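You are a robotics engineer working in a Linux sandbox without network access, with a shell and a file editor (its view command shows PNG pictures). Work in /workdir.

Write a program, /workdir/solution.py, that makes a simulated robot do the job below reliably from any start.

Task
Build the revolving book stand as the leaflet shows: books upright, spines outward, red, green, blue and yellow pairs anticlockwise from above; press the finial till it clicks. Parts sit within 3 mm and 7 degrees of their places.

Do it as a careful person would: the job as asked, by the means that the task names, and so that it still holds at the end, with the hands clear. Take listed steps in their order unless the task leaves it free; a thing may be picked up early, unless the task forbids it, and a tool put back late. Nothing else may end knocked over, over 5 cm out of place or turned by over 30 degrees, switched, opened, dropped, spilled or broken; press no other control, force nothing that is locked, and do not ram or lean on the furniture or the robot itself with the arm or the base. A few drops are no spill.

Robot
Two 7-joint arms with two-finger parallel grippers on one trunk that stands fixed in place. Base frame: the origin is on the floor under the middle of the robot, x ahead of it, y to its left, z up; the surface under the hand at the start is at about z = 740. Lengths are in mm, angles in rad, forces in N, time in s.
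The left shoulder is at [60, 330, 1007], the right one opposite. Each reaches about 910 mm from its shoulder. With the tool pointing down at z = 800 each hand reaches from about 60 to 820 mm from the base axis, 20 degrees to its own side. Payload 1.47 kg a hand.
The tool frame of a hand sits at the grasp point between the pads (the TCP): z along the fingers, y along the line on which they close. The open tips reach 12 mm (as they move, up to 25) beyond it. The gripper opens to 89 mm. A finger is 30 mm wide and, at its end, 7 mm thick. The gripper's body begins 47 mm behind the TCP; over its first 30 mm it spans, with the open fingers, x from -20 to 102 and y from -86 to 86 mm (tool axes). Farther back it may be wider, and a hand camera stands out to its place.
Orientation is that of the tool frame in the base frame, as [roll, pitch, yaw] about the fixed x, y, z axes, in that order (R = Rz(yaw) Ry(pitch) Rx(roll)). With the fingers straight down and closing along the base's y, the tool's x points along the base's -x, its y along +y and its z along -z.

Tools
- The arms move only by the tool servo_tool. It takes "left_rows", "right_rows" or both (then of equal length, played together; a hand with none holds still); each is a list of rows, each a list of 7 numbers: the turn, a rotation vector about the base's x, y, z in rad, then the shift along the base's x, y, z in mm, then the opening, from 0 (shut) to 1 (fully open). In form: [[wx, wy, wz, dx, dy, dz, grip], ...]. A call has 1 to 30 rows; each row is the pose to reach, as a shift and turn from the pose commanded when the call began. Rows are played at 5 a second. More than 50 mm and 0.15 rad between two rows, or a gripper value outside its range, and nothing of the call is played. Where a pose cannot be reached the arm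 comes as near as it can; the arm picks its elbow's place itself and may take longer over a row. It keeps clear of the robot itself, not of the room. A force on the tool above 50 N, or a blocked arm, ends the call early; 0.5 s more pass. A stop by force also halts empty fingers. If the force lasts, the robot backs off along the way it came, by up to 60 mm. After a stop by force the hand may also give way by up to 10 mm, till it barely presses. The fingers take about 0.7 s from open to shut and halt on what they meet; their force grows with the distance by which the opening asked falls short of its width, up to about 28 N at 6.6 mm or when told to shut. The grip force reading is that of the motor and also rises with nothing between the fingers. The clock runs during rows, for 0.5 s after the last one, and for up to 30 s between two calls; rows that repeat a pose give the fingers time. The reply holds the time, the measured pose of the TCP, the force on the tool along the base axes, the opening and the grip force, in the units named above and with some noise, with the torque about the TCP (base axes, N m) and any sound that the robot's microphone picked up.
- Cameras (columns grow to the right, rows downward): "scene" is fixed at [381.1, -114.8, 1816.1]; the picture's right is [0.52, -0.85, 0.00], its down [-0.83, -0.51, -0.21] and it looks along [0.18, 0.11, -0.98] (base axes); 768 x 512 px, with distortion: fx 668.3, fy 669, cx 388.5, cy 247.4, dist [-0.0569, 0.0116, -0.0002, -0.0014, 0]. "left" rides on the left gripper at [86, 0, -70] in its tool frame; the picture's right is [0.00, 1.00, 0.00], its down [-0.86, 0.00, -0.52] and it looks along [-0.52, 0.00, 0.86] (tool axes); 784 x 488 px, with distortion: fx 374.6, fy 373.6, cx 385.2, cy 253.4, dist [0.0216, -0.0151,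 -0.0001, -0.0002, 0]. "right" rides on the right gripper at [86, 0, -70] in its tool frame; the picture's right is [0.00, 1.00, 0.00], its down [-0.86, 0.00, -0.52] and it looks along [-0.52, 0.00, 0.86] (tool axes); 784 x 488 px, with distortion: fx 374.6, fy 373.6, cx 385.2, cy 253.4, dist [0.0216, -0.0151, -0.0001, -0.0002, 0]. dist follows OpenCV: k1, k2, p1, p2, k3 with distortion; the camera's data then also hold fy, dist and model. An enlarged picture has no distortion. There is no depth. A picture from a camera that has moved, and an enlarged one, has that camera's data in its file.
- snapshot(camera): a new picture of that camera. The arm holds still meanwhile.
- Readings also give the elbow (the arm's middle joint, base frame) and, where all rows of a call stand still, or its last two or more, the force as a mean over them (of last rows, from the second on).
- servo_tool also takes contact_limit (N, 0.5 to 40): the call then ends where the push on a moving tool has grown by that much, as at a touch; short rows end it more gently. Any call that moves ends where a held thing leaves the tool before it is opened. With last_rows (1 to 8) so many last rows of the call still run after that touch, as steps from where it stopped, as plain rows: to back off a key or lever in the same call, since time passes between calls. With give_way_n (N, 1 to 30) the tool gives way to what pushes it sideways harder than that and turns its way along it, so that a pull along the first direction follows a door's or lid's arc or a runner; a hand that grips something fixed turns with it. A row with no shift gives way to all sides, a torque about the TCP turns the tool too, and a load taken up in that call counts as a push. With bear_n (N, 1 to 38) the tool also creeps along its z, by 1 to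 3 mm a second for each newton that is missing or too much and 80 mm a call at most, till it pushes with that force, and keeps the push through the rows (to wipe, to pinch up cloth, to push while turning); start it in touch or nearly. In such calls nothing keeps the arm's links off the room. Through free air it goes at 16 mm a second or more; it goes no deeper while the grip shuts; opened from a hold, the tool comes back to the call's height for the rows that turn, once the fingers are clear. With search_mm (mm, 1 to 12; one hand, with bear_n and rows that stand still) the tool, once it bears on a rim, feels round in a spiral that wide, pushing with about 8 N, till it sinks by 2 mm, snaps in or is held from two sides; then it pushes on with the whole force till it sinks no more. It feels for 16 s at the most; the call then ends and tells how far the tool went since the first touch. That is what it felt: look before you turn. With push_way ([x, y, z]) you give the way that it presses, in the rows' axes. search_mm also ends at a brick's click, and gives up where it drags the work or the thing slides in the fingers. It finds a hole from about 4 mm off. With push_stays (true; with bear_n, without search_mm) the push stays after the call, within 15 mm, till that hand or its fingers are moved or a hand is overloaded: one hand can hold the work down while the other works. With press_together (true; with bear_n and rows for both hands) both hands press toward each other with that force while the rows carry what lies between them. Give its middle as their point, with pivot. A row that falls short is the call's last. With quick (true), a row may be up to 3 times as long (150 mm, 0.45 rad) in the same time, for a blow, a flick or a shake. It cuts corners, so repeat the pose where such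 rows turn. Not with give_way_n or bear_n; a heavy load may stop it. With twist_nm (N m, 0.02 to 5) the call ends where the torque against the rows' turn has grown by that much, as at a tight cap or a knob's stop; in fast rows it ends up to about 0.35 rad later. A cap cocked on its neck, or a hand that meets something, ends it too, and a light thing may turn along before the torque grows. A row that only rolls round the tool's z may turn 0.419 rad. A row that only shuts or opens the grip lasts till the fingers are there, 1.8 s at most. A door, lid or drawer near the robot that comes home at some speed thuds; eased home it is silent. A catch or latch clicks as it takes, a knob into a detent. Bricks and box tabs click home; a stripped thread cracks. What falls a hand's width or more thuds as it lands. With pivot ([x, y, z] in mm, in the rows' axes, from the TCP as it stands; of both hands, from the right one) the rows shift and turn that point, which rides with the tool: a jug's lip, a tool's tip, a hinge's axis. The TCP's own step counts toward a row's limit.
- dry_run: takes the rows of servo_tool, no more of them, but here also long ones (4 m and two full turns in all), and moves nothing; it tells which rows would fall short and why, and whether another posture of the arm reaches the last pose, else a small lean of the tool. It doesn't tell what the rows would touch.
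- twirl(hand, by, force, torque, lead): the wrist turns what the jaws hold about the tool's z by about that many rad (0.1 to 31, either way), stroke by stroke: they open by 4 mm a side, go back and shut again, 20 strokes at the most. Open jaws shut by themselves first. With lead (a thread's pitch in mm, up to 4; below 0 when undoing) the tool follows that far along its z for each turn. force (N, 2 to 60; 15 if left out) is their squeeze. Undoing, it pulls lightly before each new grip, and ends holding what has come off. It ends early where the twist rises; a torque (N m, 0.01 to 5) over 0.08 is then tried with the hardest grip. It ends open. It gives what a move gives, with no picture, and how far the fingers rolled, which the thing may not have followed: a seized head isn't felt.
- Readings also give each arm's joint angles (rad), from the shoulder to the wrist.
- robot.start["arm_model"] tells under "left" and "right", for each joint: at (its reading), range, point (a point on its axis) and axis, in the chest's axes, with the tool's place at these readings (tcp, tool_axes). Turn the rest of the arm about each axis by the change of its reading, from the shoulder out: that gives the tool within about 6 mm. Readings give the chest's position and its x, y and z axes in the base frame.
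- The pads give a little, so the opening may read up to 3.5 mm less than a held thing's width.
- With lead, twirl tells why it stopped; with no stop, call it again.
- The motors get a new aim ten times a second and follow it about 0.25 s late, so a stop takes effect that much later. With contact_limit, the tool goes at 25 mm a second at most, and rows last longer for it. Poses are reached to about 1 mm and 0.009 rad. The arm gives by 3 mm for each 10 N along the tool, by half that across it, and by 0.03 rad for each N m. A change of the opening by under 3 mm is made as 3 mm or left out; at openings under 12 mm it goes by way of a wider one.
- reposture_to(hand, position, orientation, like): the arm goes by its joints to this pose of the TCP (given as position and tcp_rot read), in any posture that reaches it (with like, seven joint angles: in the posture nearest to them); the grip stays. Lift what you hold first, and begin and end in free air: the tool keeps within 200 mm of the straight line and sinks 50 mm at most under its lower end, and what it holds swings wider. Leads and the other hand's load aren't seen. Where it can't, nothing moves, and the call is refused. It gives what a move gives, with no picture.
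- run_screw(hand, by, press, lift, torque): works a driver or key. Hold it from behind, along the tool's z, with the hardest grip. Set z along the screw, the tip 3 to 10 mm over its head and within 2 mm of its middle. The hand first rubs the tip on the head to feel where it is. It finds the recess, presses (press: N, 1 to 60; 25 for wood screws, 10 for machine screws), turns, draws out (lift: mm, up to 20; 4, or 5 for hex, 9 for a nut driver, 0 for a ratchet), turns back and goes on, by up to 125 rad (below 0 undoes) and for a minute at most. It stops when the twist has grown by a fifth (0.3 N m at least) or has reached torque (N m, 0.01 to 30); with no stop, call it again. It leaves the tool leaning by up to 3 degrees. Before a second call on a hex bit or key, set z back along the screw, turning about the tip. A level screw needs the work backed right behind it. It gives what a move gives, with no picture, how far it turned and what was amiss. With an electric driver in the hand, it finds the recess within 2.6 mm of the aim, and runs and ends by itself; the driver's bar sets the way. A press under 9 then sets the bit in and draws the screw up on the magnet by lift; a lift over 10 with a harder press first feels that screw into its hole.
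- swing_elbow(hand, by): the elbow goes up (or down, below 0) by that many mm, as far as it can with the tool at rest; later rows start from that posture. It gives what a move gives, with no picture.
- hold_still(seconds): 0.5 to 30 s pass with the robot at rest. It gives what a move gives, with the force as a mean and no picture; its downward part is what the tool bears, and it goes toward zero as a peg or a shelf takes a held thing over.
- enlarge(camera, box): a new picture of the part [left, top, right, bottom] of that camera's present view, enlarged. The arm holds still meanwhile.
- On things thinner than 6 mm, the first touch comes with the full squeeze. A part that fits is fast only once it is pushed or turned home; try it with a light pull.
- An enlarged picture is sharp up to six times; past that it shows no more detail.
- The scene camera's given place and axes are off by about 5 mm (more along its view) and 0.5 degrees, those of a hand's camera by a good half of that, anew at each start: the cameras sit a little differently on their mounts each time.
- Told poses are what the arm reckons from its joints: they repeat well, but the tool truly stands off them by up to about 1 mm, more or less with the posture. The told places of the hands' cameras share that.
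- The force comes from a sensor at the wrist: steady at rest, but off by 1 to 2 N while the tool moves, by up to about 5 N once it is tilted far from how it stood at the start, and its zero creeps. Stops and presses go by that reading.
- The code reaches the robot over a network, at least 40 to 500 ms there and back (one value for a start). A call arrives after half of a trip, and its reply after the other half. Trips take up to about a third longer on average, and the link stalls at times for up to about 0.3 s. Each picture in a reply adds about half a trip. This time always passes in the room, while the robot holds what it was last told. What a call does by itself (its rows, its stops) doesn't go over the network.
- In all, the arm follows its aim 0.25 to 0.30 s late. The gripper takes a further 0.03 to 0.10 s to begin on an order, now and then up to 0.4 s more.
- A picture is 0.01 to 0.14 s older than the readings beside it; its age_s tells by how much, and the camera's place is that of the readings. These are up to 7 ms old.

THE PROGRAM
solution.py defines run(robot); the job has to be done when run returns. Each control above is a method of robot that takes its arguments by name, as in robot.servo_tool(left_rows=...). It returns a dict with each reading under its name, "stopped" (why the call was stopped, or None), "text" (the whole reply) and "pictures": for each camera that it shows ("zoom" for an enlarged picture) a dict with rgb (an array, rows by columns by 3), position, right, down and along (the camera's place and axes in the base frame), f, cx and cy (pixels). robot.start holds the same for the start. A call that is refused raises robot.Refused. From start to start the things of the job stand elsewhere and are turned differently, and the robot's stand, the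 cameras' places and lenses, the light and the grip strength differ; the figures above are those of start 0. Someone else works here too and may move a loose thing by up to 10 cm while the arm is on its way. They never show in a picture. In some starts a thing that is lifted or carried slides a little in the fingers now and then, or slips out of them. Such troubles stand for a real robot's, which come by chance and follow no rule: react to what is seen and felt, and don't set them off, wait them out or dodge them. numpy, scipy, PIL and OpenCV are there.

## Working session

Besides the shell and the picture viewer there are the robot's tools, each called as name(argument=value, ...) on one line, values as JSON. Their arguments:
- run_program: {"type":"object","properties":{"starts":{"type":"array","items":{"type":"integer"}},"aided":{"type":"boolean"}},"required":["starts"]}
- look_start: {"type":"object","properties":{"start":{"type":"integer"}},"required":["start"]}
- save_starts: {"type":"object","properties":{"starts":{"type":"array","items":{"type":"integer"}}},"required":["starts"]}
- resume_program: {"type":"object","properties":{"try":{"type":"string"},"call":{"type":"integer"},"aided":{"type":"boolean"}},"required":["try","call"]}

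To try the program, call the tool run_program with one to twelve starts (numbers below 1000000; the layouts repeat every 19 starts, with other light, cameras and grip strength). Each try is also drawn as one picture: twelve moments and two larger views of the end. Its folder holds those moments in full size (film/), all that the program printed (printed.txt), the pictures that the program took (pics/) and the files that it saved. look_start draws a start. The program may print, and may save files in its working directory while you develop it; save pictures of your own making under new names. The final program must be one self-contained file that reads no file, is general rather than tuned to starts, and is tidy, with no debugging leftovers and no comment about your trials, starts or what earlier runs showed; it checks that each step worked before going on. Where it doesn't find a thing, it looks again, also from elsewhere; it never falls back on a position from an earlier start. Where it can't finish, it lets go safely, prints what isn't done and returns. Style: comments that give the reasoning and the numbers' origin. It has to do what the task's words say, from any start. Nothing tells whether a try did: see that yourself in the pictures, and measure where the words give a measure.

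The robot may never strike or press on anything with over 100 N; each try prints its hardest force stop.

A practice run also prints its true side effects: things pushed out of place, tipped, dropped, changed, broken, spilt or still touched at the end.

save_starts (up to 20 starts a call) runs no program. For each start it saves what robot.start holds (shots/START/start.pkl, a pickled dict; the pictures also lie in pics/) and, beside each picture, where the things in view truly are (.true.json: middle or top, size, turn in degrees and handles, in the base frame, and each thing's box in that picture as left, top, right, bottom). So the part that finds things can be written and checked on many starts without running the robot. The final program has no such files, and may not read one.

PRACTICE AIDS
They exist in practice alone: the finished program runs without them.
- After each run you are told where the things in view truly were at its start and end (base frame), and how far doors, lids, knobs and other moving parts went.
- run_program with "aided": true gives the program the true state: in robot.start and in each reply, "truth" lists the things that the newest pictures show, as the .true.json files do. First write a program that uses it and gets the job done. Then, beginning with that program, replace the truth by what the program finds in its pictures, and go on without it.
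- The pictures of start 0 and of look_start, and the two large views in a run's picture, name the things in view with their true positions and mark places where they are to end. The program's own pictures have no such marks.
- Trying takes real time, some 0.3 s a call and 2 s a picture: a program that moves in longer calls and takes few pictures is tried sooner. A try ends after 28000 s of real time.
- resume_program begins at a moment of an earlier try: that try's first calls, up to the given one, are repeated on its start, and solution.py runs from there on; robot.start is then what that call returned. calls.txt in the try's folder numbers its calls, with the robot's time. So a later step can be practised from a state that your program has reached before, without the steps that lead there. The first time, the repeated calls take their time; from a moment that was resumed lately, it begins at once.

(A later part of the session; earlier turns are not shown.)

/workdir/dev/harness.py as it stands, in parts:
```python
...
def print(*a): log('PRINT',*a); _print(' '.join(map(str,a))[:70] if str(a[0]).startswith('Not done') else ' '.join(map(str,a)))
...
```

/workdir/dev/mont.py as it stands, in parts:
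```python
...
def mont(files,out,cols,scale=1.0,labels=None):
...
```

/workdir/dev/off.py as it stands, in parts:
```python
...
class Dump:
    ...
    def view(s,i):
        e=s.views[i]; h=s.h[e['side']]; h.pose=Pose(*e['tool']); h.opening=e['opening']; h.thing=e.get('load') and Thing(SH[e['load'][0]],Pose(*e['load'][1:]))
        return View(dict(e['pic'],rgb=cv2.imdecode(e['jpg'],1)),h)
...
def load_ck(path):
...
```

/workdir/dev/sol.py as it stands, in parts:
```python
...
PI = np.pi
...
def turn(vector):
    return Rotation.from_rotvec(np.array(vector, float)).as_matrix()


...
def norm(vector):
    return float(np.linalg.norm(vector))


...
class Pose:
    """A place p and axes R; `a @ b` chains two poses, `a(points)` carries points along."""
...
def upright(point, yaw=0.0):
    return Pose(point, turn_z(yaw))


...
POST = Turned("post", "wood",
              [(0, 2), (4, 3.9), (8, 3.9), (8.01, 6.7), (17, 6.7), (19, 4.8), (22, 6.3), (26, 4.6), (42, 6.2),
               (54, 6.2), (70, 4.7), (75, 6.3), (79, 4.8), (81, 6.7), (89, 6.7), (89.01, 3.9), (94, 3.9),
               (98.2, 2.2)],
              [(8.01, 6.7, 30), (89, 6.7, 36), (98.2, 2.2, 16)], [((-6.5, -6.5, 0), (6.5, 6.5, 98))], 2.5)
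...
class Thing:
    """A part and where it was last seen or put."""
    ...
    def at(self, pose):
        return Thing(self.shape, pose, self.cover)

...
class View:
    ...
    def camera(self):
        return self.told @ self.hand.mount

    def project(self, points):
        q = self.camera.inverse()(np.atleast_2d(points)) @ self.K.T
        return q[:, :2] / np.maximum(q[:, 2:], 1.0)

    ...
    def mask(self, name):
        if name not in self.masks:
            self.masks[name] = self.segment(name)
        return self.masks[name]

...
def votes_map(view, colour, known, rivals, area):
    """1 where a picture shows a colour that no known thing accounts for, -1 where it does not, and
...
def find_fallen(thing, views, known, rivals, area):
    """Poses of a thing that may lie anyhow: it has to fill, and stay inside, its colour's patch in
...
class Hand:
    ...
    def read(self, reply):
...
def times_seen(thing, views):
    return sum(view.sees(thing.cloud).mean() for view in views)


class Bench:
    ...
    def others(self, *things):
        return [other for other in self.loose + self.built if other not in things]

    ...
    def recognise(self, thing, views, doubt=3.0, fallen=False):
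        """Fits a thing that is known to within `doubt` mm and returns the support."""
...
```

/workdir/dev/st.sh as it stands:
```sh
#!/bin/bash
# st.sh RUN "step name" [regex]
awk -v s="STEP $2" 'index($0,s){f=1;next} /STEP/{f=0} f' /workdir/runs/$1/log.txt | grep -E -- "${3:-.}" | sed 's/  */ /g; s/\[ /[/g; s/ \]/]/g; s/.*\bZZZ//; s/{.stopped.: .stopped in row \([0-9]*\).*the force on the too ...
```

View /workdir/dev/a.png

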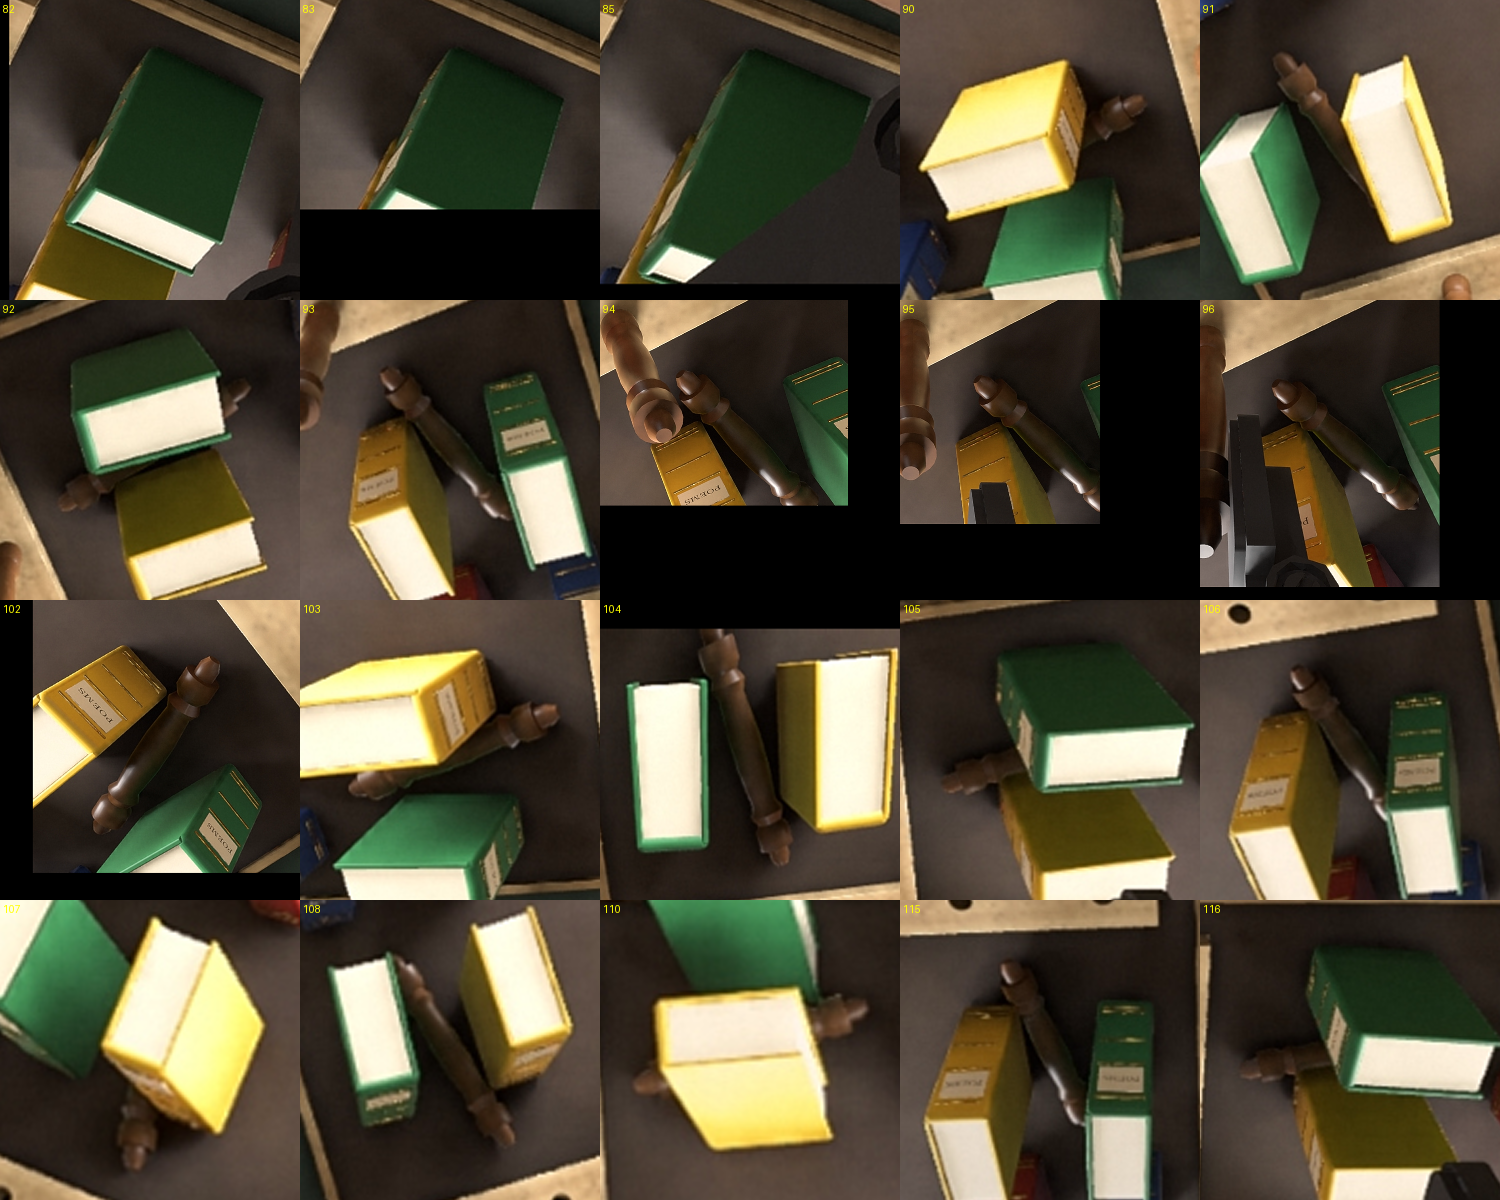

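```bash
cd /workdir && cat src/14_view.py
```

```text
# ---------------------------------------------------------------------------------------------
# Pictures, and fitting a shape's edges to them.
# ---------------------------------------------------------------------------------------------

# Ranges of hue (degrees) and saturation, and the least brightness, sampled from the kit. Pale wood
# loses its colour in glare; only its brightness then tells it from the grey tray.
COLOURS = {
    "wood": [(14, 33, 0.33, 1, 25)], "pale": [(31, 64, 0.25, 0.6, 80), (31, 64, 0.1, 0.6, 200)],
    "brass": [(33, 60, 0.55, 1, 30)], "white": [(-40, 320, 0, 0.24, 175)],
    "grey": [(-40, 320, 0, 0.12, 40), (0, 75, 0, 0.24, 40)], "felt": [(75, 195, 0.05, 0.42, 12)],
    "red": [(-30, 13, 0.36, 1, 35)], "green": [(85, 170, 0.38, 1, 25)], "blue": [(200, 255, 0.3, 1, 25)],
    "yellow": [(38, 66, 0.42, 1, 60)]}
PAIRS = ("red", "green", "blue", "yellow")
FELT_TINT = np.array([0.833, 1.0, 0.85])


def camera_pose(picture):
    u, _, v = np.linalg.svd(np.array([picture[axis] for axis in ("right", "down", "along")], float).T)
    return Pose(picture["position"], u @ v)


class View:
    """One picture of a hand camera, freed of lens distortion."""

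    def __init__(self, picture, hand):
        self.hand, self.tool = hand, hand.pose
        self.fingers = finger_boxes(hand.opening)
        self.load = [hand.thing.at(hand.thing.pose)] if hand.thing else []
        # The camera's data count from a pixel's corner, OpenCV from its middle.
        self.K = np.array([[picture["f"], 0, picture["cx"] - 0.5],
                           [0, picture.get("fy", picture["f"]), picture["cy"] - 0.5], [0, 0, 1]])
        self.rgb = np.ascontiguousarray(picture["rgb"], np.uint8)
        self.size = self.rgb.shape[1::-1]
        if picture.get("dist") is not None:
            maps = cv2.initUndistortRectifyMap(self.K, np.array(picture["dist"], float), None, self.K,
                                               self.size, cv2.CV_32FC1)
            self.rgb = cv2.remap(self.rgb, *maps, cv2.INTER_CUBIC, borderMode=cv2.BORDER_REPLICATE)
        self.smooth = cv2.GaussianBlur(self.rgb.astype(np.float32), (0, 0), 0.9)
        self.told = camera_pose(picture)
        self.masks = {}

    @property
    def camera(self):
        return self.told @ self.hand.mount

    def project(self, points):
        q = self.camera.inverse()(np.atleast_2d(points)) @ self.K.T
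        return q[:, :2] / np.maximum(q[:, 2:], 1.0)

    def sees(self, points, screens=()):
        """Which points lie in the picture, hidden neither by the fingers nor by other things."""
        pixels = self.project(points)
        seen = (pixels > 3).all(1) & (pixels < np.subtract(self.size, 4)).all(1)
        for pose, boxes in [(self.tool, self.fingers)] + [(t.pose, t.shape.boxes) for t in screens]:
            back = pose.inverse()
            seen &= ~behind_boxes(back(points), back(self.camera.p), boxes)
        return seen

    def clear_of(self, screens):
        """Where the picture shows neither the fingers nor these things."""
        mask, camera = np.ones(self.size[::-1], np.uint8), self.camera
        for pose, boxes in [(self.tool, self.fingers)] + [(t.pose, t.shape.boxes) for t in screens]:
            for low, high in boxes:
                points = pose(box_points((np.add(low, -3), np.add(high, 3)), 60))
                points = points[camera.inverse()(points)[:, 2] > 20]
                if len(points):
                    cv2.fillConvexPoly(mask, cv2.convexHull(self.project(points).astype(np.int32)), 0)
        return mask.astype(np.float32)

    def felt_balance(self):
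        """Channel gains that give the table's felt its usual tint, undoing the colour cast."""
        r, g, b = self.smooth.transpose(2, 0, 1)
        felt = np.median(self.smooth[(g > 1.06 * r) & (g > b) & (g < 1.7 * r)], axis=0)
        return np.clip(np.nan_to_num(FELT_TINT * felt[1] / felt, nan=1.0), 0.8, 1.25)

    def mask(self, name):
        if name not in self.masks:
            self.masks[name] = self.segment(name)
        return self.masks[name]

    def segment(self, name):
        """Where the picture shows a colour; "dark" is a hole or slot in wood. "paper" is no mask
        but the log of the weakest channel, in which paper outshines any cover in the same light."""
        if name == "paper":
            return np.log(self.smooth.min(2) + 10)
        if name == "dark":
            red = self.smooth[..., 0]
            around = cv2.morphologyEx(red, cv2.MORPH_CLOSE, np.ones((25, 25), np.uint8))
            return (red < 0.5 * around).astype(np.float32)
        balanced = (self.smooth * self.hand.balance).astype(np.float32)
        hue, saturation, value = cv2.split(cv2.cvtColor(balanced, cv2.COLOR_RGB2HSV))
        hue = (hue + 40) % 360 - 40
        return np.float32(np.any([(hue >= h0) & (hue <= h1) & (saturation >= s0) & (saturation <= s1)
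                                  & (value >= darkest) for h0, h1, s0, s1, darkest in COLOURS[name]], axis=0))

    def shows(self, name, points, screens=()):
        """The colour mask at those points that are in sight."""
        u, v = np.round(self.project(points)[self.sees(points, screens)]).astype(int).T
        return self.mask(name)[v, u]

    def edges_across(self, pixels, normals, reach):
        """Offsets and strengths (0 to 1) of the six clearest edges along each normal."""
        steps = np.arange(-reach - 1, reach + 1.01, 0.5)
        along = np.c_[normals[:, 1], -normals[:, 0]]
        lanes = []
        for aside in (-1.5, 0, 1.5):
            at = ((pixels + aside * along)[:, None] + steps[:, None] * normals[:, None]).astype(np.float32)
            lanes.append(cv2.remap(self.smooth, at[..., 0], at[..., 1], cv2.INTER_CUBIC,
                                   borderMode=cv2.BORDER_REPLICATE))
        mean = sum(lanes) / 3
        slope = np.linalg.norm(mean[:, 2:] - mean[:, :-2], axis=2)
        askew = np.linalg.norm(lanes[2] - lanes[0], axis=2)[:, 2:-2] / 3
        before, here, after = slope[:, :-2], slope[:, 1:-1], slope[:, 2:]
        # Grain alone gives slopes of about 2 grey levels a pixel; edges that run askew count less.
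        clear = np.maximum(here - 1.5 * askew - 1.5, 0) * (here >= before) * (here > after)
        offsets = steps[2:-2] + 0.25 * (before - after) / np.minimum(before - 2 * here + after, -1e-3)
        best = np.argsort(-clear, axis=1)[:, :6]
        clear = np.take_along_axis(clear, best, 1)
        return np.take_along_axis(offsets, best, 1) * (clear > 0), clear / (clear + 4)


class Edges:
    """A shape's outline laid over one picture, with the picture's edges near each sample."""

    def __init__(self, shape, pose, view, spread=0, about=(0, 0, 0), screens=()):
        samples = shape.outline(pose.inverse()(view.camera.p))
        screens = [*screens, *(load for load in view.load if load.shape.name != shape.name)]
        samples = samples[view.sees(pose(samples[:, :3]), screens)]
        self.view, self.points, self.directions = view, samples[:, :3], samples[:, 3:]
        self.pixels = view.project(pose(self.points))
        along = view.project(pose(self.points + 0.05 * self.directions)) - self.pixels
        self.normals = np.c_[-along[:, 1], along[:, 0]] / (np.hypot(*along.T)[:, None] + 1e-12)
        self.jacobian = np.stack([self.shift(nudged(pose, 1e-3 * axis, about)) * 1e3
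                                  for axis in np.eye(6)], axis=1)
        # An edge is good to about 0.7 pixels, and the models to about 0.2 mm.
        self.blur = np.full(len(samples), np.hypot(0.7, 0.2 * view.K[0, 0] / norm(pose.p - view.camera.p)))
        self.offsets = self.strengths = np.zeros((0, 6))
        if len(samples):
            reach = np.linalg.norm(self.jacobian * spread, axis=1).max() * 2.5 + 7 * self.blur[0]
            self.offsets, self.strengths = view.edges_across(self.pixels, self.normals, min(int(reach), 120))

    def evidence(self):
        """How many samples lie on a strong edge. Faint edges are everywhere, and count little."""
        return (self.strengths ** 2 / (1 + (self.offsets / (2.5 * self.blur[:, None])) ** 2)).max(1).sum()

    def traced(self):
        """The samples that have a clear edge within about a millimetre, each moved exactly onto it."""
        worth = self.strengths / (1 + (self.offsets / (5 * self.blur[:, None])) ** 2)
        across, by = self.jacobian[:, :3], self.offsets[np.arange(len(worth)), worth.argmax(1)]
        moved = self.points + across * (by / ((across ** 2).sum(1) + 1e-9))[:, None]
        return np.c_[moved, self.directions][worth.max(1) > 0.4]

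    def shift(self, pose):
        return ((self.view.project(pose(self.points)) - self.pixels) * self.normals).sum(1)


class Fit:
    """The pose near `guess` at which a shape's outline lies best on the pictures' edges.

    `spread` tells how far off the guess may be (three shifts, three turns, in the shape's axes).
    A cloud of trial poses that shrinks round the best one gets past stray edges; least squares
    then finish. `met` tells which samples of the visible outline lie on an edge, and `support`
    their share: under 0.35 where the thing is not, 0.45 to 0.98 where it is."""

    DICE = np.random.default_rng(0)

    def __init__(self, shape, guess, views, spread, about=(0, 0, 0), screens=(), start=np.zeros(6)):
        spread, about = np.maximum(spread, 1e-6), np.array(about, float)
        self.step, self.support, self.stretch = start.copy(), 0.0, 0.0
        self.pose = nudged(guess, self.step, about)
        for share, slack in [(1, 1), (0.6, 1), (0.35, 1), (0.2, 1), (0.1, 1), (0, 3), (0, 2), (0, 1), (0, 1)]:
            self.edges = [Edges(shape, self.pose, view, share * spread, about, screens) for view in views]
            J, blur, offsets, strengths = (np.concatenate([getattr(e, name) for e in self.edges])
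                                           for name in ("jacobian", "blur", "offsets", "strengths"))
            if len(J) < 4:
                return
            if share:
                trials = np.vstack([np.zeros(6), self.DICE.normal(size=(500, 6))]) * share * spread
                width = np.hypot(blur, 0.3 * share * np.linalg.norm(J * spread, axis=1))
                moved = (trials @ J.T / width).astype(np.float32)
                near = np.zeros_like(moved)
                for offset, strength in zip(np.float32(offsets.T / width), np.float32(strengths.T)):
                    near = np.maximum(near, strength / (1 + (moved - offset) ** 2))
                self.step += trials[np.argmax(near.mean(1) - 0.002 * (((self.step + trials) / spread) ** 2).sum(1))]
            else:
                weights = strengths / (1 + (offsets / (slack * blur[:, None])) ** 2) ** 2
                self.matched = offsets[np.arange(len(J)), weights.argmax(1)]
                self.weight = weights.max(1) / blur ** 2
                normal = J.T @ (J * self.weight[:, None]) + np.diag(spread ** -2.0)
                self.step += np.linalg.solve(normal, J.T @ (self.weight * self.matched) - self.step / spread ** 2)
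            self.pose = nudged(guess, self.step, about)
        self.met = ((abs(offsets) < 1.5 * blur[:, None]) & (strengths > 0.25)).any(1)
        self.support, self.stretch = float(self.met.sum() / max(len(J), 25)), ((self.step / spread) ** 2).sum()


def best_fit(shape, guess, views, spread, about=(0, 0, 0), screens=()):
    """A fit can settle on a parallel edge, so a doubtful one is tried again from where it ended."""
    best = Fit(shape, guess, views, spread, about, screens)
    for _ in range(3):
        if best.support > 0.9:
            break
        best = max(best, Fit(shape, guess, views, spread, about, screens, best.step), key=lambda f: f.support)
    return best


def calibrate(hand, fits, level):
    """Finds how the camera sits on its mount: only with the right mount do views of the deck
    from several headings and places agree. Returns the deck's pose and the misfit in pixels."""
    deck = upright(at_height(np.mean([fit.pose.p for fit in fits], axis=0), level), fits[0].pose.yaw)

    def misses(x):
        hand.mount = nudged(Pose(), x[:6])
        return np.concatenate([(fit.edges[0].shift(nudged(deck, x[6:])) - fit.matched) * np.sqrt(fit.weight)
                               for fit in fits])

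    # The mount is told to 3 mm and 0.3 degrees; the deck lies level at a known height.
    spread = np.array([3, 3, 3, 0.005, 0.005, 0.005, 9, 9, 0.05, 0.001, 0.001, 0.1])
    x = np.zeros(12)
    for _ in range(4):
        miss = misses(x)
        J = np.stack([(misses(x + 1e-4 * axis) - miss) * 1e4 for axis in np.eye(12)], axis=1)
        x -= np.linalg.solve(J.T @ J + np.diag(spread ** -2.0), J.T @ miss + x / spread ** 2)
    return nudged(deck, x[6:]), float(np.sqrt(np.mean(misses(x) ** 2)))
```

```bash
cd /workdir/dev && export OMP_NUM_THREADS=1 OPENBLAS_NUM_THREADS=1 && ls ../runs/038_start129/ck_* | tail -15 | tr '\n' ' '; cat > t_post129.py <<'E'
from off import *
D=Dump('038_start129'); J=load_ck(sorted(glob.glob('/workdir/runs/038_start129/ck_3[78]*.pkl'))[-1])
J.loose=[t for t in J.loose if t.shape is not POST]; J.working=J.right; J.hints=[]; J.doubted=[]
sets=sorted({tuple(f['views']) for f in D.fits if f['shape']=='post' and len(f['views'])==4 and f['views'][0]>=90 and D.views[f['views'][0]]['side']=='right'})
true=Thing(POST,upright([459,-271,754.7],np.radians(16))@Pose(R=turn([0,PI/2,0]))@Pose(-POST.middle))
E
python3 - <<'E'
exec(open('t_post129.py').read())
print(sets)
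out=[]
for s in sets[:7]:
    vs=[D.view(i) for i in s]; t=true.at(true.pose); sup=J.recognise(t,vs,3,True)
    t0=time.time(); tr=find_fallen(Thing(POST,Pose()),vs,J.others()+J.table.fixtures,set(),J.table.area)
    print(s,'true support %.2f seen %.1f'%(sup,times_seen(t,vs)),t.middle,'%.1fs'%(time.time()-t0),[(round(sc,2),p(POST.middle).round().astype(int).tolist()) for sc,p in tr[::2]][:6])
for i in (91,93,103,104,106,108):
    v=D.view(i); X=true.middle; u=v.project(X[None])[0]; k=1.3/(v.K[0,0]/norm(X-v.camera.p))
    for im in (v.rgb,np.dstack([np.uint8(255*v.mask('wood'))]*3),np.dstack([np.uint8(127+127*votes_map(v,'wood',J.others()+J.table.fixtures,set(),J.table.area))]*3)):
        out.append(cv2.warpAffine(im,np.array([[k,0,125-k*u[0]],[0,k,125-k*u[1]]]),(250,250),flags=cv2.INTER_CUBIC))
mont(out,'a.png',6,1,['']*len(out))
E
```

```text
../runs/038_start129/ck_0.pkl ../runs/038_start129/ck_122.pkl ../runs/038_start129/ck_155.pkl ../runs/038_start129/ck_184.pkl ../runs/038_start129/ck_215.pkl ../runs/038_start129/ck_246.pkl ../runs/038_start129/ck_272.pkl ../runs/038_start129/ck_299.pkl ../runs/038_start129/ck_326.pkl ../runs/038_start129/ck_380.pkl ../runs/038_start129/ck_48.pkl ../runs/038_start129/ck_71.pkl ../runs/038_start129/ck_96.pkl [(90, 91, 92, 93), (103, 104, 105, 106), (107, 108, 109, 110), (115, 116, 117, 118), (119, 120, 121, 122), (127, 128, 129, 130), (132, 133, 134, 135), (137, 138, 139, 140), (141, 142, 143, 144), (149, 150, 151, 152), (153, 154, 155, 156), (161, 162, 163, 164), (165, 166, 167, 168), (173, 174, 175, 176), (177, 178, 179, 180), (185, 186, 187, 188), (189, 190, 191, 192), (197, 198, 199, 200), (201, 202, 203, 204), (209, 210, 211, 212), (213, 214, 215, 216)]
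(90, 91, 92, 93) true support 0.65 seen 4.0 [ 458.92 -269.73  755.12] 0.5s [(np.float64(0.81), [380, -296, 801]), (np.float64(0.8), [380, -296, 796]), (np.float64(0.8), [378, -296, 801]), (np.float64(0.8), [379, -296, 800]), (np.float64(0.8), [379, -296, 794]), (np.float64(0.75), [434, -380, 751])]
(103, 104, 105, 106) true support 0.67 seen 3.9 [ 459.09 -269.88  755.38] 0.5s [(np.float64(0.77), [418, -252, 752]), (np.float64(0.77), [420, -252, 756]), (np.float64(0.77), [419, -252, 755]), (np.float64(0.77), [420, -251, 758]), (np.float64(0.76), [411, -243, 751]), (np.float64(0.65), [411, -361, 764])]
(107, 108, 109, 110) true support 0.51 seen 3.0 [ 459.06 -270.05  756.52] 0.5s [(np.float64(0.71), [521, -249, 747]), (np.float64(0.71), [520, -249, 753]), (np.float64(0.71), [520, -246, 749]), (np.float64(0.71), [520, -246, 747]), (np.float64(0.71), [520, -248, 749]), (np.float64(0.7), [412, -244, 757])]
(115, 116, 117, 118) true support 0.65 seen 4.0 [ 459.42 -269.75  755.16] 0.5s [(np.float64(0.77), [408, -240, 747]), (np.float64(0.77), [424, -234, 746]), (np.float64(0.77), [425, -230, 750]), (np.float64(0.76), [410, -243, 754]), (np.float64(0.76), [408, -240, 747]), (np.float64(0.65), [404, -359, 766])]
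(119, 120, 121, 122) true support 0.61 seen 3.0 [ 459.38 -269.7   756.44] 0.5s [(np.float64(0.69), [414, -230, 774]), (np.float64(0.69), [415, -232, 777]), (np.float64(0.69), [414, -231, 774]), (np.float64(0.69), [417, -239, 780]), (np.float64(0.69), [415, -235, 779]), (np.float64(0.68), [419, -365, 775])]
(127, 128, 129, 130) true support 0.63 seen 4.0 [ 459.11 -269.7   754.9 ] 0.5s [(np.float64(0.74), [411, -250, 758]), (np.float64(0.74), [411, -250, 758]), (np.float64(0.73), [414, -249, 753]), (np.float64(0.73), [410, -241, 754]), (np.float64(0.73), [413, -249, 754]), (np.float64(0.68), [359, -331, 761])]
(132, 133, 134, 135) true support 0.63 seen 3.6 [ 459.19 -270.    755.87] 0.5s [(np.float64(0.77), [418, -247, 753]), (np.float64(0.77), [419, -247, 754]), (np.float64(0.77), [418, -246, 751]), (np.float64(0.76), [415, -247, 752]), (np.float64(0.75), [414, -247, 753]), (np.float64(0.73), [384, -367, 757])]
```

View /workdir/dev/a.png

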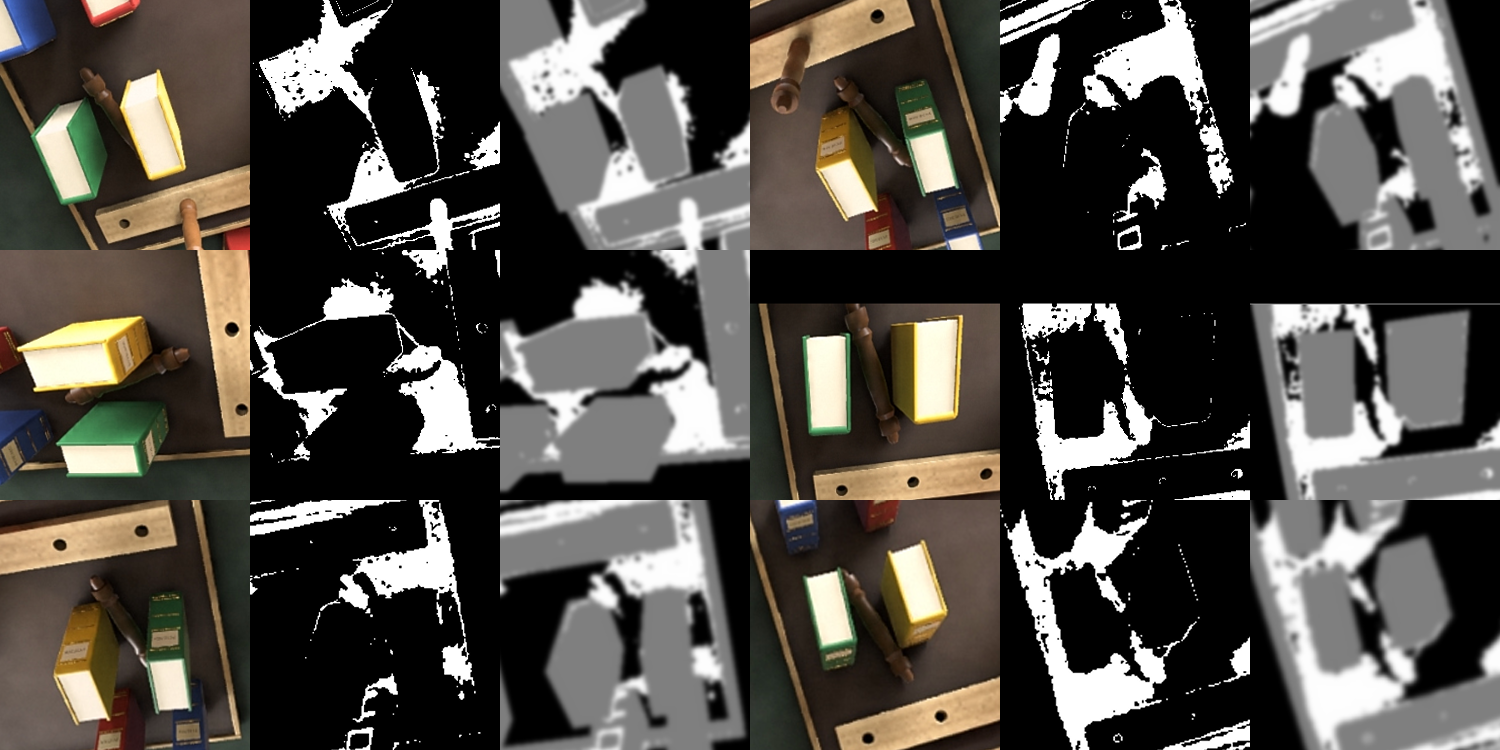

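```bash
cd /workdir/dev && export OMP_NUM_THREADS=1 OPENBLAS_NUM_THREADS=1 && python3 - <<'E'
exec(open('t_post129.py').read())
out=[]
for i in (91,93,103,104,106,108):
    v=D.view(i); X=true.middle; u=v.project(X[None])[0]; k=1.3/(v.K[0,0]/norm(X-v.camera.p))
    h,s,val=cv2.split(cv2.cvtColor((v.smooth*v.hand.balance).astype(np.float32),cv2.COLOR_RGB2HSV)); h=(h+40)%360-40
    for im in (v.rgb,np.dstack([np.uint8(255*np.clip((s-.2)/.5,0,1))]*3),np.dstack([np.uint8(255*np.clip(h/60,0,1))]*3)):
        out.append(cv2.warpAffine(im,np.array([[k,0,125-k*u[0]],[0,k,125-k*u[1]]]),(250,250),flags=cv2.INTER_CUBIC))
mont(out,'a.png',6,1,['']*len(out))
E
cd ..; grep -l "PICK post.*up \[-[01]\.[0-9]* -*0\.[0-9]* -*0\." runs/*/log.txt; grep -h "PICK post" runs/*/log.txt | grep -v "bottom 7[45][09]\.[0-9]* grasp.*set 0.00" | cut -c1-150
```

```text
runs/038_start133/log.txt
479 934 PICK post [ 403.56 -344.4   750.77] yaw -36.87 lean [22.56  2.55] up [-0.27 -0.28  0.92] bottom 750.00
495 967 PICK post [ 403.77 -344.29  750.77] yaw -36.87 lean [22.55  2.55] up [-0.27 -0.28  0.92] bottom 750.00
509 996 PICK post [ 403.29 -344.73  750.78] yaw -36.79 lean [22.74  2.75] up [-0.27 -0.28  0.92] bottom 750.00
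524 1027 PICK post [ 402.95 -344.4   750.78] yaw -36.82 lean [22.85  2.54] up [-0.27 -0.28  0.92] bottom 750.00
344 562 PICK post [550.91 -81.16 746.7 ] yaw 78.65 lean [11.35 78.65] up [-1. -0.  0.] bottom 740.00 grasp [559.18 -39.98 769.86] yaw -101.35 lean [ 7
487 775 PICK post [628.71  19.51 746.7 ] yaw 158.39 lean [-68.39  21.61] up [-1.  0. -0.] bottom 740.00 grasp [588.43  35.47 770.19] yaw 158.39 lean [
492 891 PICK post [643.51 -32.38 746.7 ] yaw -128.87 lean [-38.87 -51.13] up [-1.  0. -0.] bottom 740.00 grasp [609.58 -74.47 769.68] yaw -128.87 lean
421 620 PICK post [742.18 -14.76 746.7 ] yaw -121.68 lean [-31.68 -58.32] up [-1. -0.  0.] bottom 740.00 grasp [714.49 -59.64 770.37] yaw 58.32 lean [
714 1045 PICK post [ 554.6  -109.64  778.58] yaw 98.29 lean [-4.47 32.34] up [-0.54 -0.    0.84] bottom 777.50 grasp [549.11 -71.96 877.5 ] yaw 98.29 
382 584 PICK post [ 398.16 -331.72  750.83] yaw -126.15 lean [22.82 -9.9 ] up [ 0.08 -0.42  0.91] bottom 750.00 grasp [ 424.22 -339.69  847.98] yaw 14
439 812 PICK post [ 468.43 -247.83  750.75] yaw 63.38 lean [  5.26 -21.22] up [0.27 0.25 0.93] bottom 750.00 grasp [ 476.95 -269.73  842.26] yaw -87.8
726 1181 PICK post [617.13 173.97 754.7 ] yaw -45.18 lean [ 44.82 -45.18] up [-1.  0. -0.] bottom 748.00 grasp [665.09 125.72 774.33] yaw -45.18 lean 
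752 1232 PICK post [616.96 173.99 754.7 ] yaw -45.25 lean [ 44.75 -45.25] up [-1.  0.  0.] bottom 748.00 grasp [664.86 125.68 774.33] yaw 134.75 lean 
778 1292 PICK post [616.84 174.25 754.7 ] yaw -45.20 lean [ 44.8 -45.2] up [-1.  0. -0.] bottom 748.00 grasp [664.78 125.99 774.33] yaw -45.20 lean [0
805 1345 PICK post [616.64 174.18 754.7 ] yaw -45.16 lean [ 44.84 -45.16] up [-1.  0. -0.] bottom 748.00 grasp [664.61 125.95 774.33] yaw 134.84 lean 
851 1399 PICK post [616.22 175.14 754.7 ] yaw -45.13 lean [ 44.87 -45.13] up [-1.  0.  0.] bottom 748.00 grasp [606.58 163.09 774.62] yaw -180.00 lean
897 1466 PICK post [631.75 181.78 746.7 ] yaw 12.88 lean [77.12 12.88] up [-1. -0. -0.] bottom 740.00 grasp [672.69 191.14 769.86] yaw -167.12 lean [4
960 1560 PICK post [632.38 179.29 754.7 ] yaw 12.83 lean [77.17 12.83] up [-1. -0. -0.] bottom 748.00 grasp [673.33 188.62 777.86] yaw -167.17 lean [4
```

View /workdir/dev/a.png

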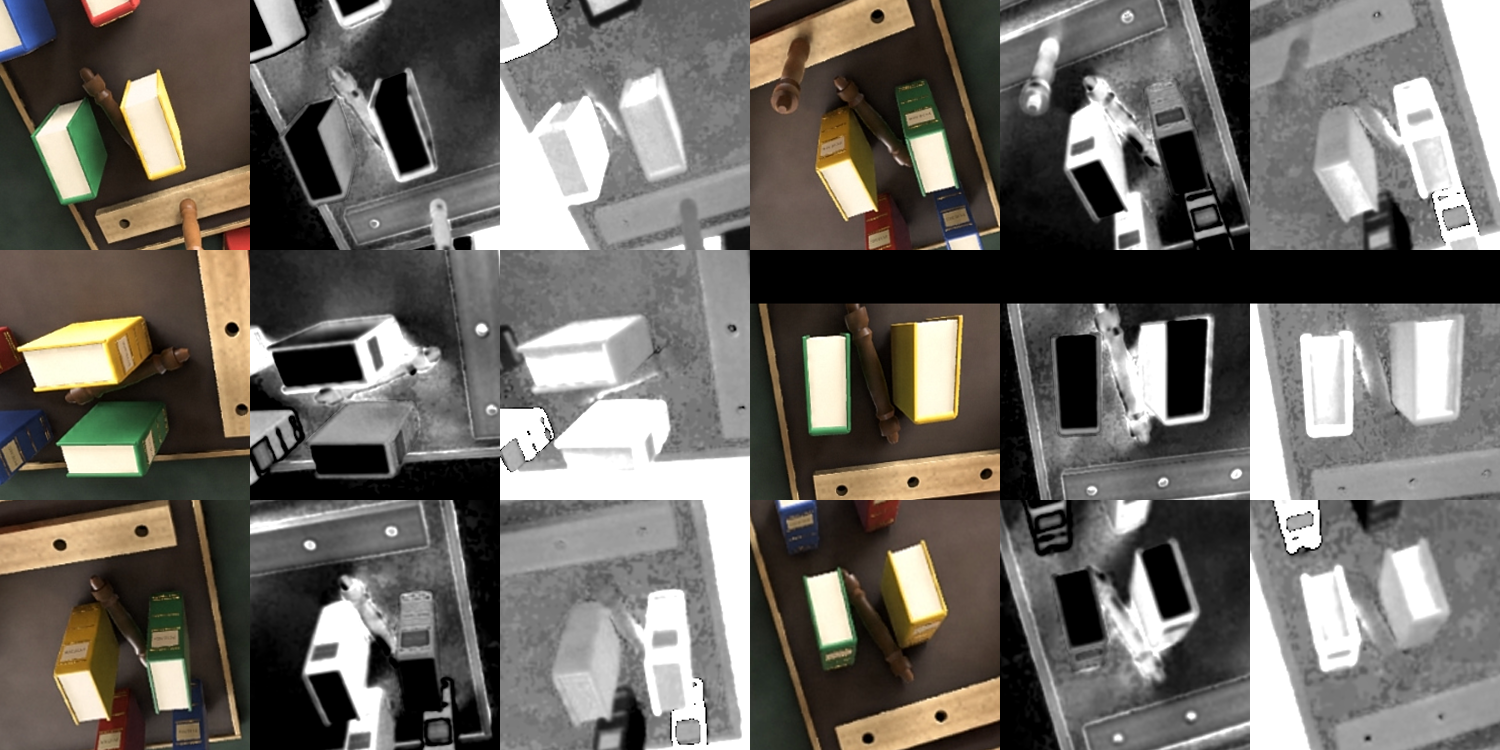

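```bash
cd /workdir && grep -H "PICK post" runs/*/log.txt | grep -v "bottom 7[45][09]\.[0-9]* grasp.*set 0.00" | cut -c1-75 | awk -F/ '{print $2, $3}' | while read r x; do echo $r $x $(ls runs/$r/dump.pkl 2>/dev/null); done; W=210 dev/st.sh 038_start133 "blue book 1" 'PRINT|PICK|STEP|RESTOCK|SEE_|stopped|heard' | head -60
```

```text
013_start33 log.txt:479 934 PICK post [ 403.56 -344.4 750.77] yaw -3 runs/013_start33/dump.pkl
013_start33 log.txt:495 967 PICK post [ 403.77 -344.29 750.77] yaw -3 runs/013_start33/dump.pkl
013_start33 log.txt:509 996 PICK post [ 403.29 -344.73 750.78] yaw -3 runs/013_start33/dump.pkl
013_start33 log.txt:524 1027 PICK post [ 402.95 -344.4 750.78] yaw - runs/013_start33/dump.pkl
022_start66 log.txt:344 562 PICK post [550.91 -81.16 746.7 ] yaw 78.65 runs/022_start66/dump.pkl
027_start87 log.txt:487 775 PICK post [628.71 19.51 746.7 ] yaw 158.3 runs/027_start87/dump.pkl
031_start113 log.txt:492 891 PICK post [643.51 -32.38 746.7 ] yaw -128
031_start122 log.txt:421 620 PICK post [742.18 -14.76 746.7 ] yaw -121
033_start116 log.txt:714 1045 PICK post [ 554.6 -109.64 778.58] yaw runs/033_start116/dump.pkl
034_start124 log.txt:382 584 PICK post [ 398.16 -331.72 750.83] yaw - runs/034_start124/dump.pkl
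038_start131 log.txt:439 812 PICK post [ 468.43 -247.83 750.75] yaw 6 runs/038_start131/dump.pkl
038_start133 log.txt:726 1181 PICK post [617.13 173.97 754.7 ] yaw -45 runs/038_start133/dump.pkl
038_start133 log.txt:752 1232 PICK post [616.96 173.99 754.7 ] yaw -45 runs/038_start133/dump.pkl
038_start133 log.txt:778 1292 PICK post [616.84 174.25 754.7 ] yaw -45 runs/038_start133/dump.pkl
038_start133 log.txt:805 1345 PICK post [616.64 174.18 754.7 ] yaw -45 runs/038_start133/dump.pkl
038_start133 log.txt:851 1399 PICK post [616.22 175.14 754.7 ] yaw -45 runs/038_start133/dump.pkl
038_start133 log.txt:897 1466 PICK post [631.75 181.78 746.7 ] yaw 12. runs/038_start133/dump.pkl
038_start133 log.txt:960 1560 PICK post [632.38 179.29 754.7 ] yaw 12. runs/038_start133/dump.pkl
680 1088 PICK blue book [536.91 -301.95 748.] yaw -13.19 lean [-0. -0.] up [0. 0. 1.] bottom 748.00 grasp [555.9 -306.4 824.92] yaw 166.81 lean [0. 0.] w 24.00 room 14.66 cost 0.00 set 0.00
691 1101 SEE_LOAD blue book n 51 moved [0.03 0.02 -0.02] [0.05 -0.04 0.04]
695 1107 SEE_LOAD blue book n 51 moved [0.11 -0.01 -0.05] [0.03 0. 0.04]
698 1110 . r ser 7 [0. 0. -8.8] CL3) -> [653.1,-5.9,857.0] F [0.2,0.1,1.4] o 24.10 j357 [0.11 -0.08 0.49] TOUCH r7
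699 1110 SEE_LOAD blue book n 51 moved [-0.18 -0.02 -0.04] [-0.01 -0.11 0.07]
704 1115 SEE_BOOK [22.9 0.16 0.04] yaw -0.07 lean [0.32 -0.05]
706 1118 . r ser 18 [11.8 6.3 -80.8] CL5) -> [659.9,-15.2,875.3] F [0.4,-0.2,1.4] o 11.90 j357 [0.12 -0.04 0.44] TOUCH r8
706 1118 PRINT blue book 1,attempt 1: the fingers met something on their way to the blue book
716 1133 RESTOCK missing [] 3 post [617. 176. 755.] -45 up [-1. 0. 0.02]; top deck [502. 313. 746.] -3; blue book [654. -187. 757.] 178; yellow book [588. -248. 747.] -179; blue book [631. -6. 781.] 3; yellow b
726 1181 PICK post [617.13 173.97 754.7] yaw -45.18 lean [44.82 -45.18] up [-1. 0. -0.] bottom 748.00 grasp [665.09 125.72 774.33] yaw -45.18 lean [0. 0.] w 13.40 room 2.37 cost 9.97 set -0.00
728 1185 . l ser 5 [0. -0.1 -22.4] CL5) -> [665.1,125.3,777.1] F [-0.3,0.3,1.1] o 22.10 j357 [-0.35 0.33 2.49] TOUCH r5
728 1185 PRINT blue book 1,attempt 2: the fingers met something on their way to the post
742 1211 RESTOCK missing [] 3 post [616. 175. 755.] -45 up [-1. 0. 0.01]; top deck [502. 313. 746.] -3; blue book [654. -187. 757.] 178; yellow book [588. -248. 747.] -179; blue book [630. -6. 780.] 3; yellow b
752 1232 PICK post [616.96 173.99 754.7] yaw -45.25 lean [44.75 -45.25] up [-1. 0. 0.] bottom 748.00 grasp [664.86 125.68 774.33] yaw 134.75 lean [0. 0.] w 13.40 room 2.37 cost 9.97 set -0.00
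758 1250 . l ser 5 [0. -0. -22.] CL5) -> [665.1,125.3,777.3] F [-0.2,0.1,1.6] o 22.10 j357 [0.24 -0.22 -0.34] TOUCH r5
758 1250 PRINT blue book 1,attempt 3: the fingers met something on their way to the post
768 1270 RESTOCK missing [] 3 post [616. 175. 755.] -45 up [-1. -0. 0.01]; top deck [502. 313. 746.] -3; blue book [654. -187. 757.] 178; yellow book [588. -248. 747.] -179; blue book [631. -6. 780.] 3; yellow 
778 1292 PICK post [616.84 174.25 754.7] yaw -45.20 lean [44.8 -45.2] up [-1. 0. -0.] bottom 748.00 grasp [664.78 125.99 774.33] yaw -45.20 lean [0. 0.] w 13.40 room 2.37 cost 9.97 set -0.00
780 1296 . l ser 5 [0. 0. -22.1] CL5) -> [664.9,126.1,777.2] F [-0.4,0.3,1.5] o 22.10 j357 [-0.18 0.17 2.58] TOUCH r5
780 1296 PRINT blue book 1,attempt 4: the fingers met something on their way to the post
793 1321 RESTOCK missing [] 3 post [616. 175. 755.] -45 up [-1. 0. 0.01]; top deck [502. 313. 746.] -3; blue book [654. -187. 757.] 178; yellow book [588. -248. 747.] -179; blue book [630. -6. 780.] 3; yellow b
805 1345 PICK post [616.64 174.18 754.7] yaw -45.16 lean [44.84 -45.16] up [-1. 0. -0.] bottom 748.00 grasp [664.61 125.95 774.33] yaw 134.84 lean [0. 0.] w 13.40 room 2.37 cost 9.97 set 0.00
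811 1363 . l ser 5 [-0. 0. -22.1] CL5) -> [665.5,126.0,777.2] F [0.3,-0.1,1.3] o 22.10 j357 [0.24 -0.21 -0.34] TOUCH r5
811 1363 PRINT blue book 1,attempt 5: the fingers met something on their way to the post
824 1386 RESTOCK missing [] 3 post [616. 175. 755.] -45 up [-1. -0. 0.01]; top deck [502. 313. 746.] -3; blue book [654. -187. 757.] 178; yellow book [588. -248. 747.] -179; blue book [630. -6. 780.] 3; yellow 
851 1399 PICK post [616.22 175.14 754.7] yaw -45.13 lean [44.87 -45.13] up [-1. 0. 0.] bottom 748.00 grasp [606.58 163.09 774.62] yaw -180.00 lean [60.16 0.] w 13.00 room 5.16 cost 9.28 set 1.05
860 1417 . r ser 2 [0. 0. 4.] -> [606.8,163.2,778.6] F [-0.9,1.0,0.6] o 0.00 j357 [-0.23 -1.51 2.23] {'stopped': 'stopped in row 2 (right hand): the held thing left the tool; the commanded pose is now the measu
860 1417 PRINT blue book 1,attempt 6: the post slipped out of the fingers
873 1436 RESTOCK missing [] 3 post [632. 180. 755.] 13 up [-1. -0. -0.01]; finial [719. 240. 760.] -82 up [-0.99 -0. -0.1]; top deck [502. 313. 746.] -3; blue book [654. -187. 757.] 178; yellow book [588. -248.
897 1466 PICK post [631.75 181.78 746.7] yaw 12.88 lean [77.12 12.88] up [-1. -0. -0.] bottom 740.00 grasp [672.69 191.14 769.86] yaw -167.12 lean [41.64 8.74] w 13.40 room 15.00 cost 8.98 set -0.82
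902 1480 . r ser 5 [0. -0. -22.] CL5) -> [672.6,191.5,776.6] F [-1.1,0.0,1.2] o 22.40 j357 [-0.54 -0.02 0.81] TOUCH r5
902 1480 PRINT blue book 1,attempt 7: the fingers met something on their way to the post
913 1497 RESTOCK missing [] 3 post [632. 179. 755.] 13 up [-1. -0. -0.]; finial [719. 240. 761.] -81 up [-0.99 0. -0.12]; top deck [502. 313. 746.] -3; blue book [654. -187. 757.] 178; yellow book [588. -248. 7
923 1508 PRINT blue book 1,attempt 8: the post is not where it was seen
933 1522 RESTOCK missing [] 3 post [632. 180. 755.] 13 up [-1. -0. -0.01]; finial [719. 240. 761.] -81 up [-0.99 0. -0.12]; top deck [502. 313. 746.] -3; blue book [654. -187. 757.] 178; yellow book [588. -248.
960 1560 PICK post [632.38 179.29 754.7] yaw 12.83 lean [77.17 12.83] up [-1. -0. -0.] bottom 748.00 grasp [673.33 188.62 777.86] yaw -167.17 lean [41.65 8.7] w 13.40 room 15.00 cost 8.98 set -0.82
979 1589 SEE_LOAD post n 50 moved [-0.05 0.24 -0.] [-0.16 0. 0.15]
982 1591 SEE_LOAD post n 50 moved [-0.03 -0.05 -0.03] [0.03 -0.01 -0.03]
986 1596 . r ser 7 [0. 0. -8.6] CL4) -> [606.8,65.6,827.7] F [-2.0,0.4,2.5] o 12.90 j357 [0.02 -0.92 -1.11] TOUCH r7
992 1604 SEE_BOOK [22.63 0.14 -0.02] yaw -1.06 lean [-0.33 -0.06]
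994 1608 . r ser 18 [11.8 6.3 -80.8] CL5) -> [659.0,-15.3,875.2] F [-0.5,-0.2,1.9] o 11.60 j357 [0. 0.06 0.4] TOUCH r8
994 1608 PRINT blue book 1,attempt 9: the fingers met something on their way to the blue book
1003 1622 RESTOCK missing [] 3 finial [719. 240. 761.] -81 up [-0.99 0. -0.12]; top deck [502. 313. 746.] -3; blue book [654. -187. 757.] 178; yellow book [588. -248. 747.] -179; blue book [631. -6. 781.] 2; ye
1006 1629 SEE_BOOK [22.2 0.28 0.05] yaw -1.79 lean [0.23 -0.11]
1008 1632 . r ser 18 [11.8 6.3 -80.6] CL5) -> [657.6,-14.2,874.2] F [-0.6,-0.4,1.6] o 12.50 j357 [0.02 0.04 0.4] TOUCH r8
1008 1632 PRINT blue book 1,attempt 10: the fingers met something on their way to the blue book
1017 1647 RESTOCK missing [] 3 finial [719. 240. 761.] -81 up [-0.99 0. -0.12]; top deck [502. 313. 746.] -3; blue book [654. -187. 757.] 178; yellow book [588. -248. 747.] -179; blue book [622. -6. 781.] 2; ye
1019 1654 SEE_BOOK [14.06 0.66 -0.01] yaw -2.20 lean [-0.34 -0.05]
1021 1657 . r ser 17 [11.8 6.2 -80.7] CL5) -> [656.6,-11.1,874.5] F [-0.3,-0.1,1.7] o 11.60 j357 [0.03 0.03 0.4] TOUCH r8
1021 1657 PRINT blue book 1,attempt 11: the fingers met something on their way to the blue book
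1031 1672 RESTOCK missing [] 3 finial [719. 240. 761.] -81 up [-0.99 0. -0.12]; top deck [502. 313. 746.] -3; blue book [654. -187. 757.] 178; yellow book [588. -248. 747.] -179; blue book [622. -6. 780.] 2; ye
1034 1680 SEE_BOOK [13.94 0.78 0.] yaw -2.34 lean [-0.3 -0.05]
1036 1684 . r ser 17 [11.7 6.4 -80.7] CL5) -> [656.3,-10.3,874.4] F [-0.6,-0.2,1.6] o 11.60 j357 [-0.17 0.2 0.35] TOUCH r7
1036 1684 PRINT blue book 1,attempt 12: the fingers met something on their way to the blue book
1036 1684 PRINT Not done: blue book 1,blue book 2,yellow book 1,yellow book 2,checking the posts,checking yellow book 2,checking yellow book 1,checking blue book 2,checking blue book 1,checking green book 2,che
```

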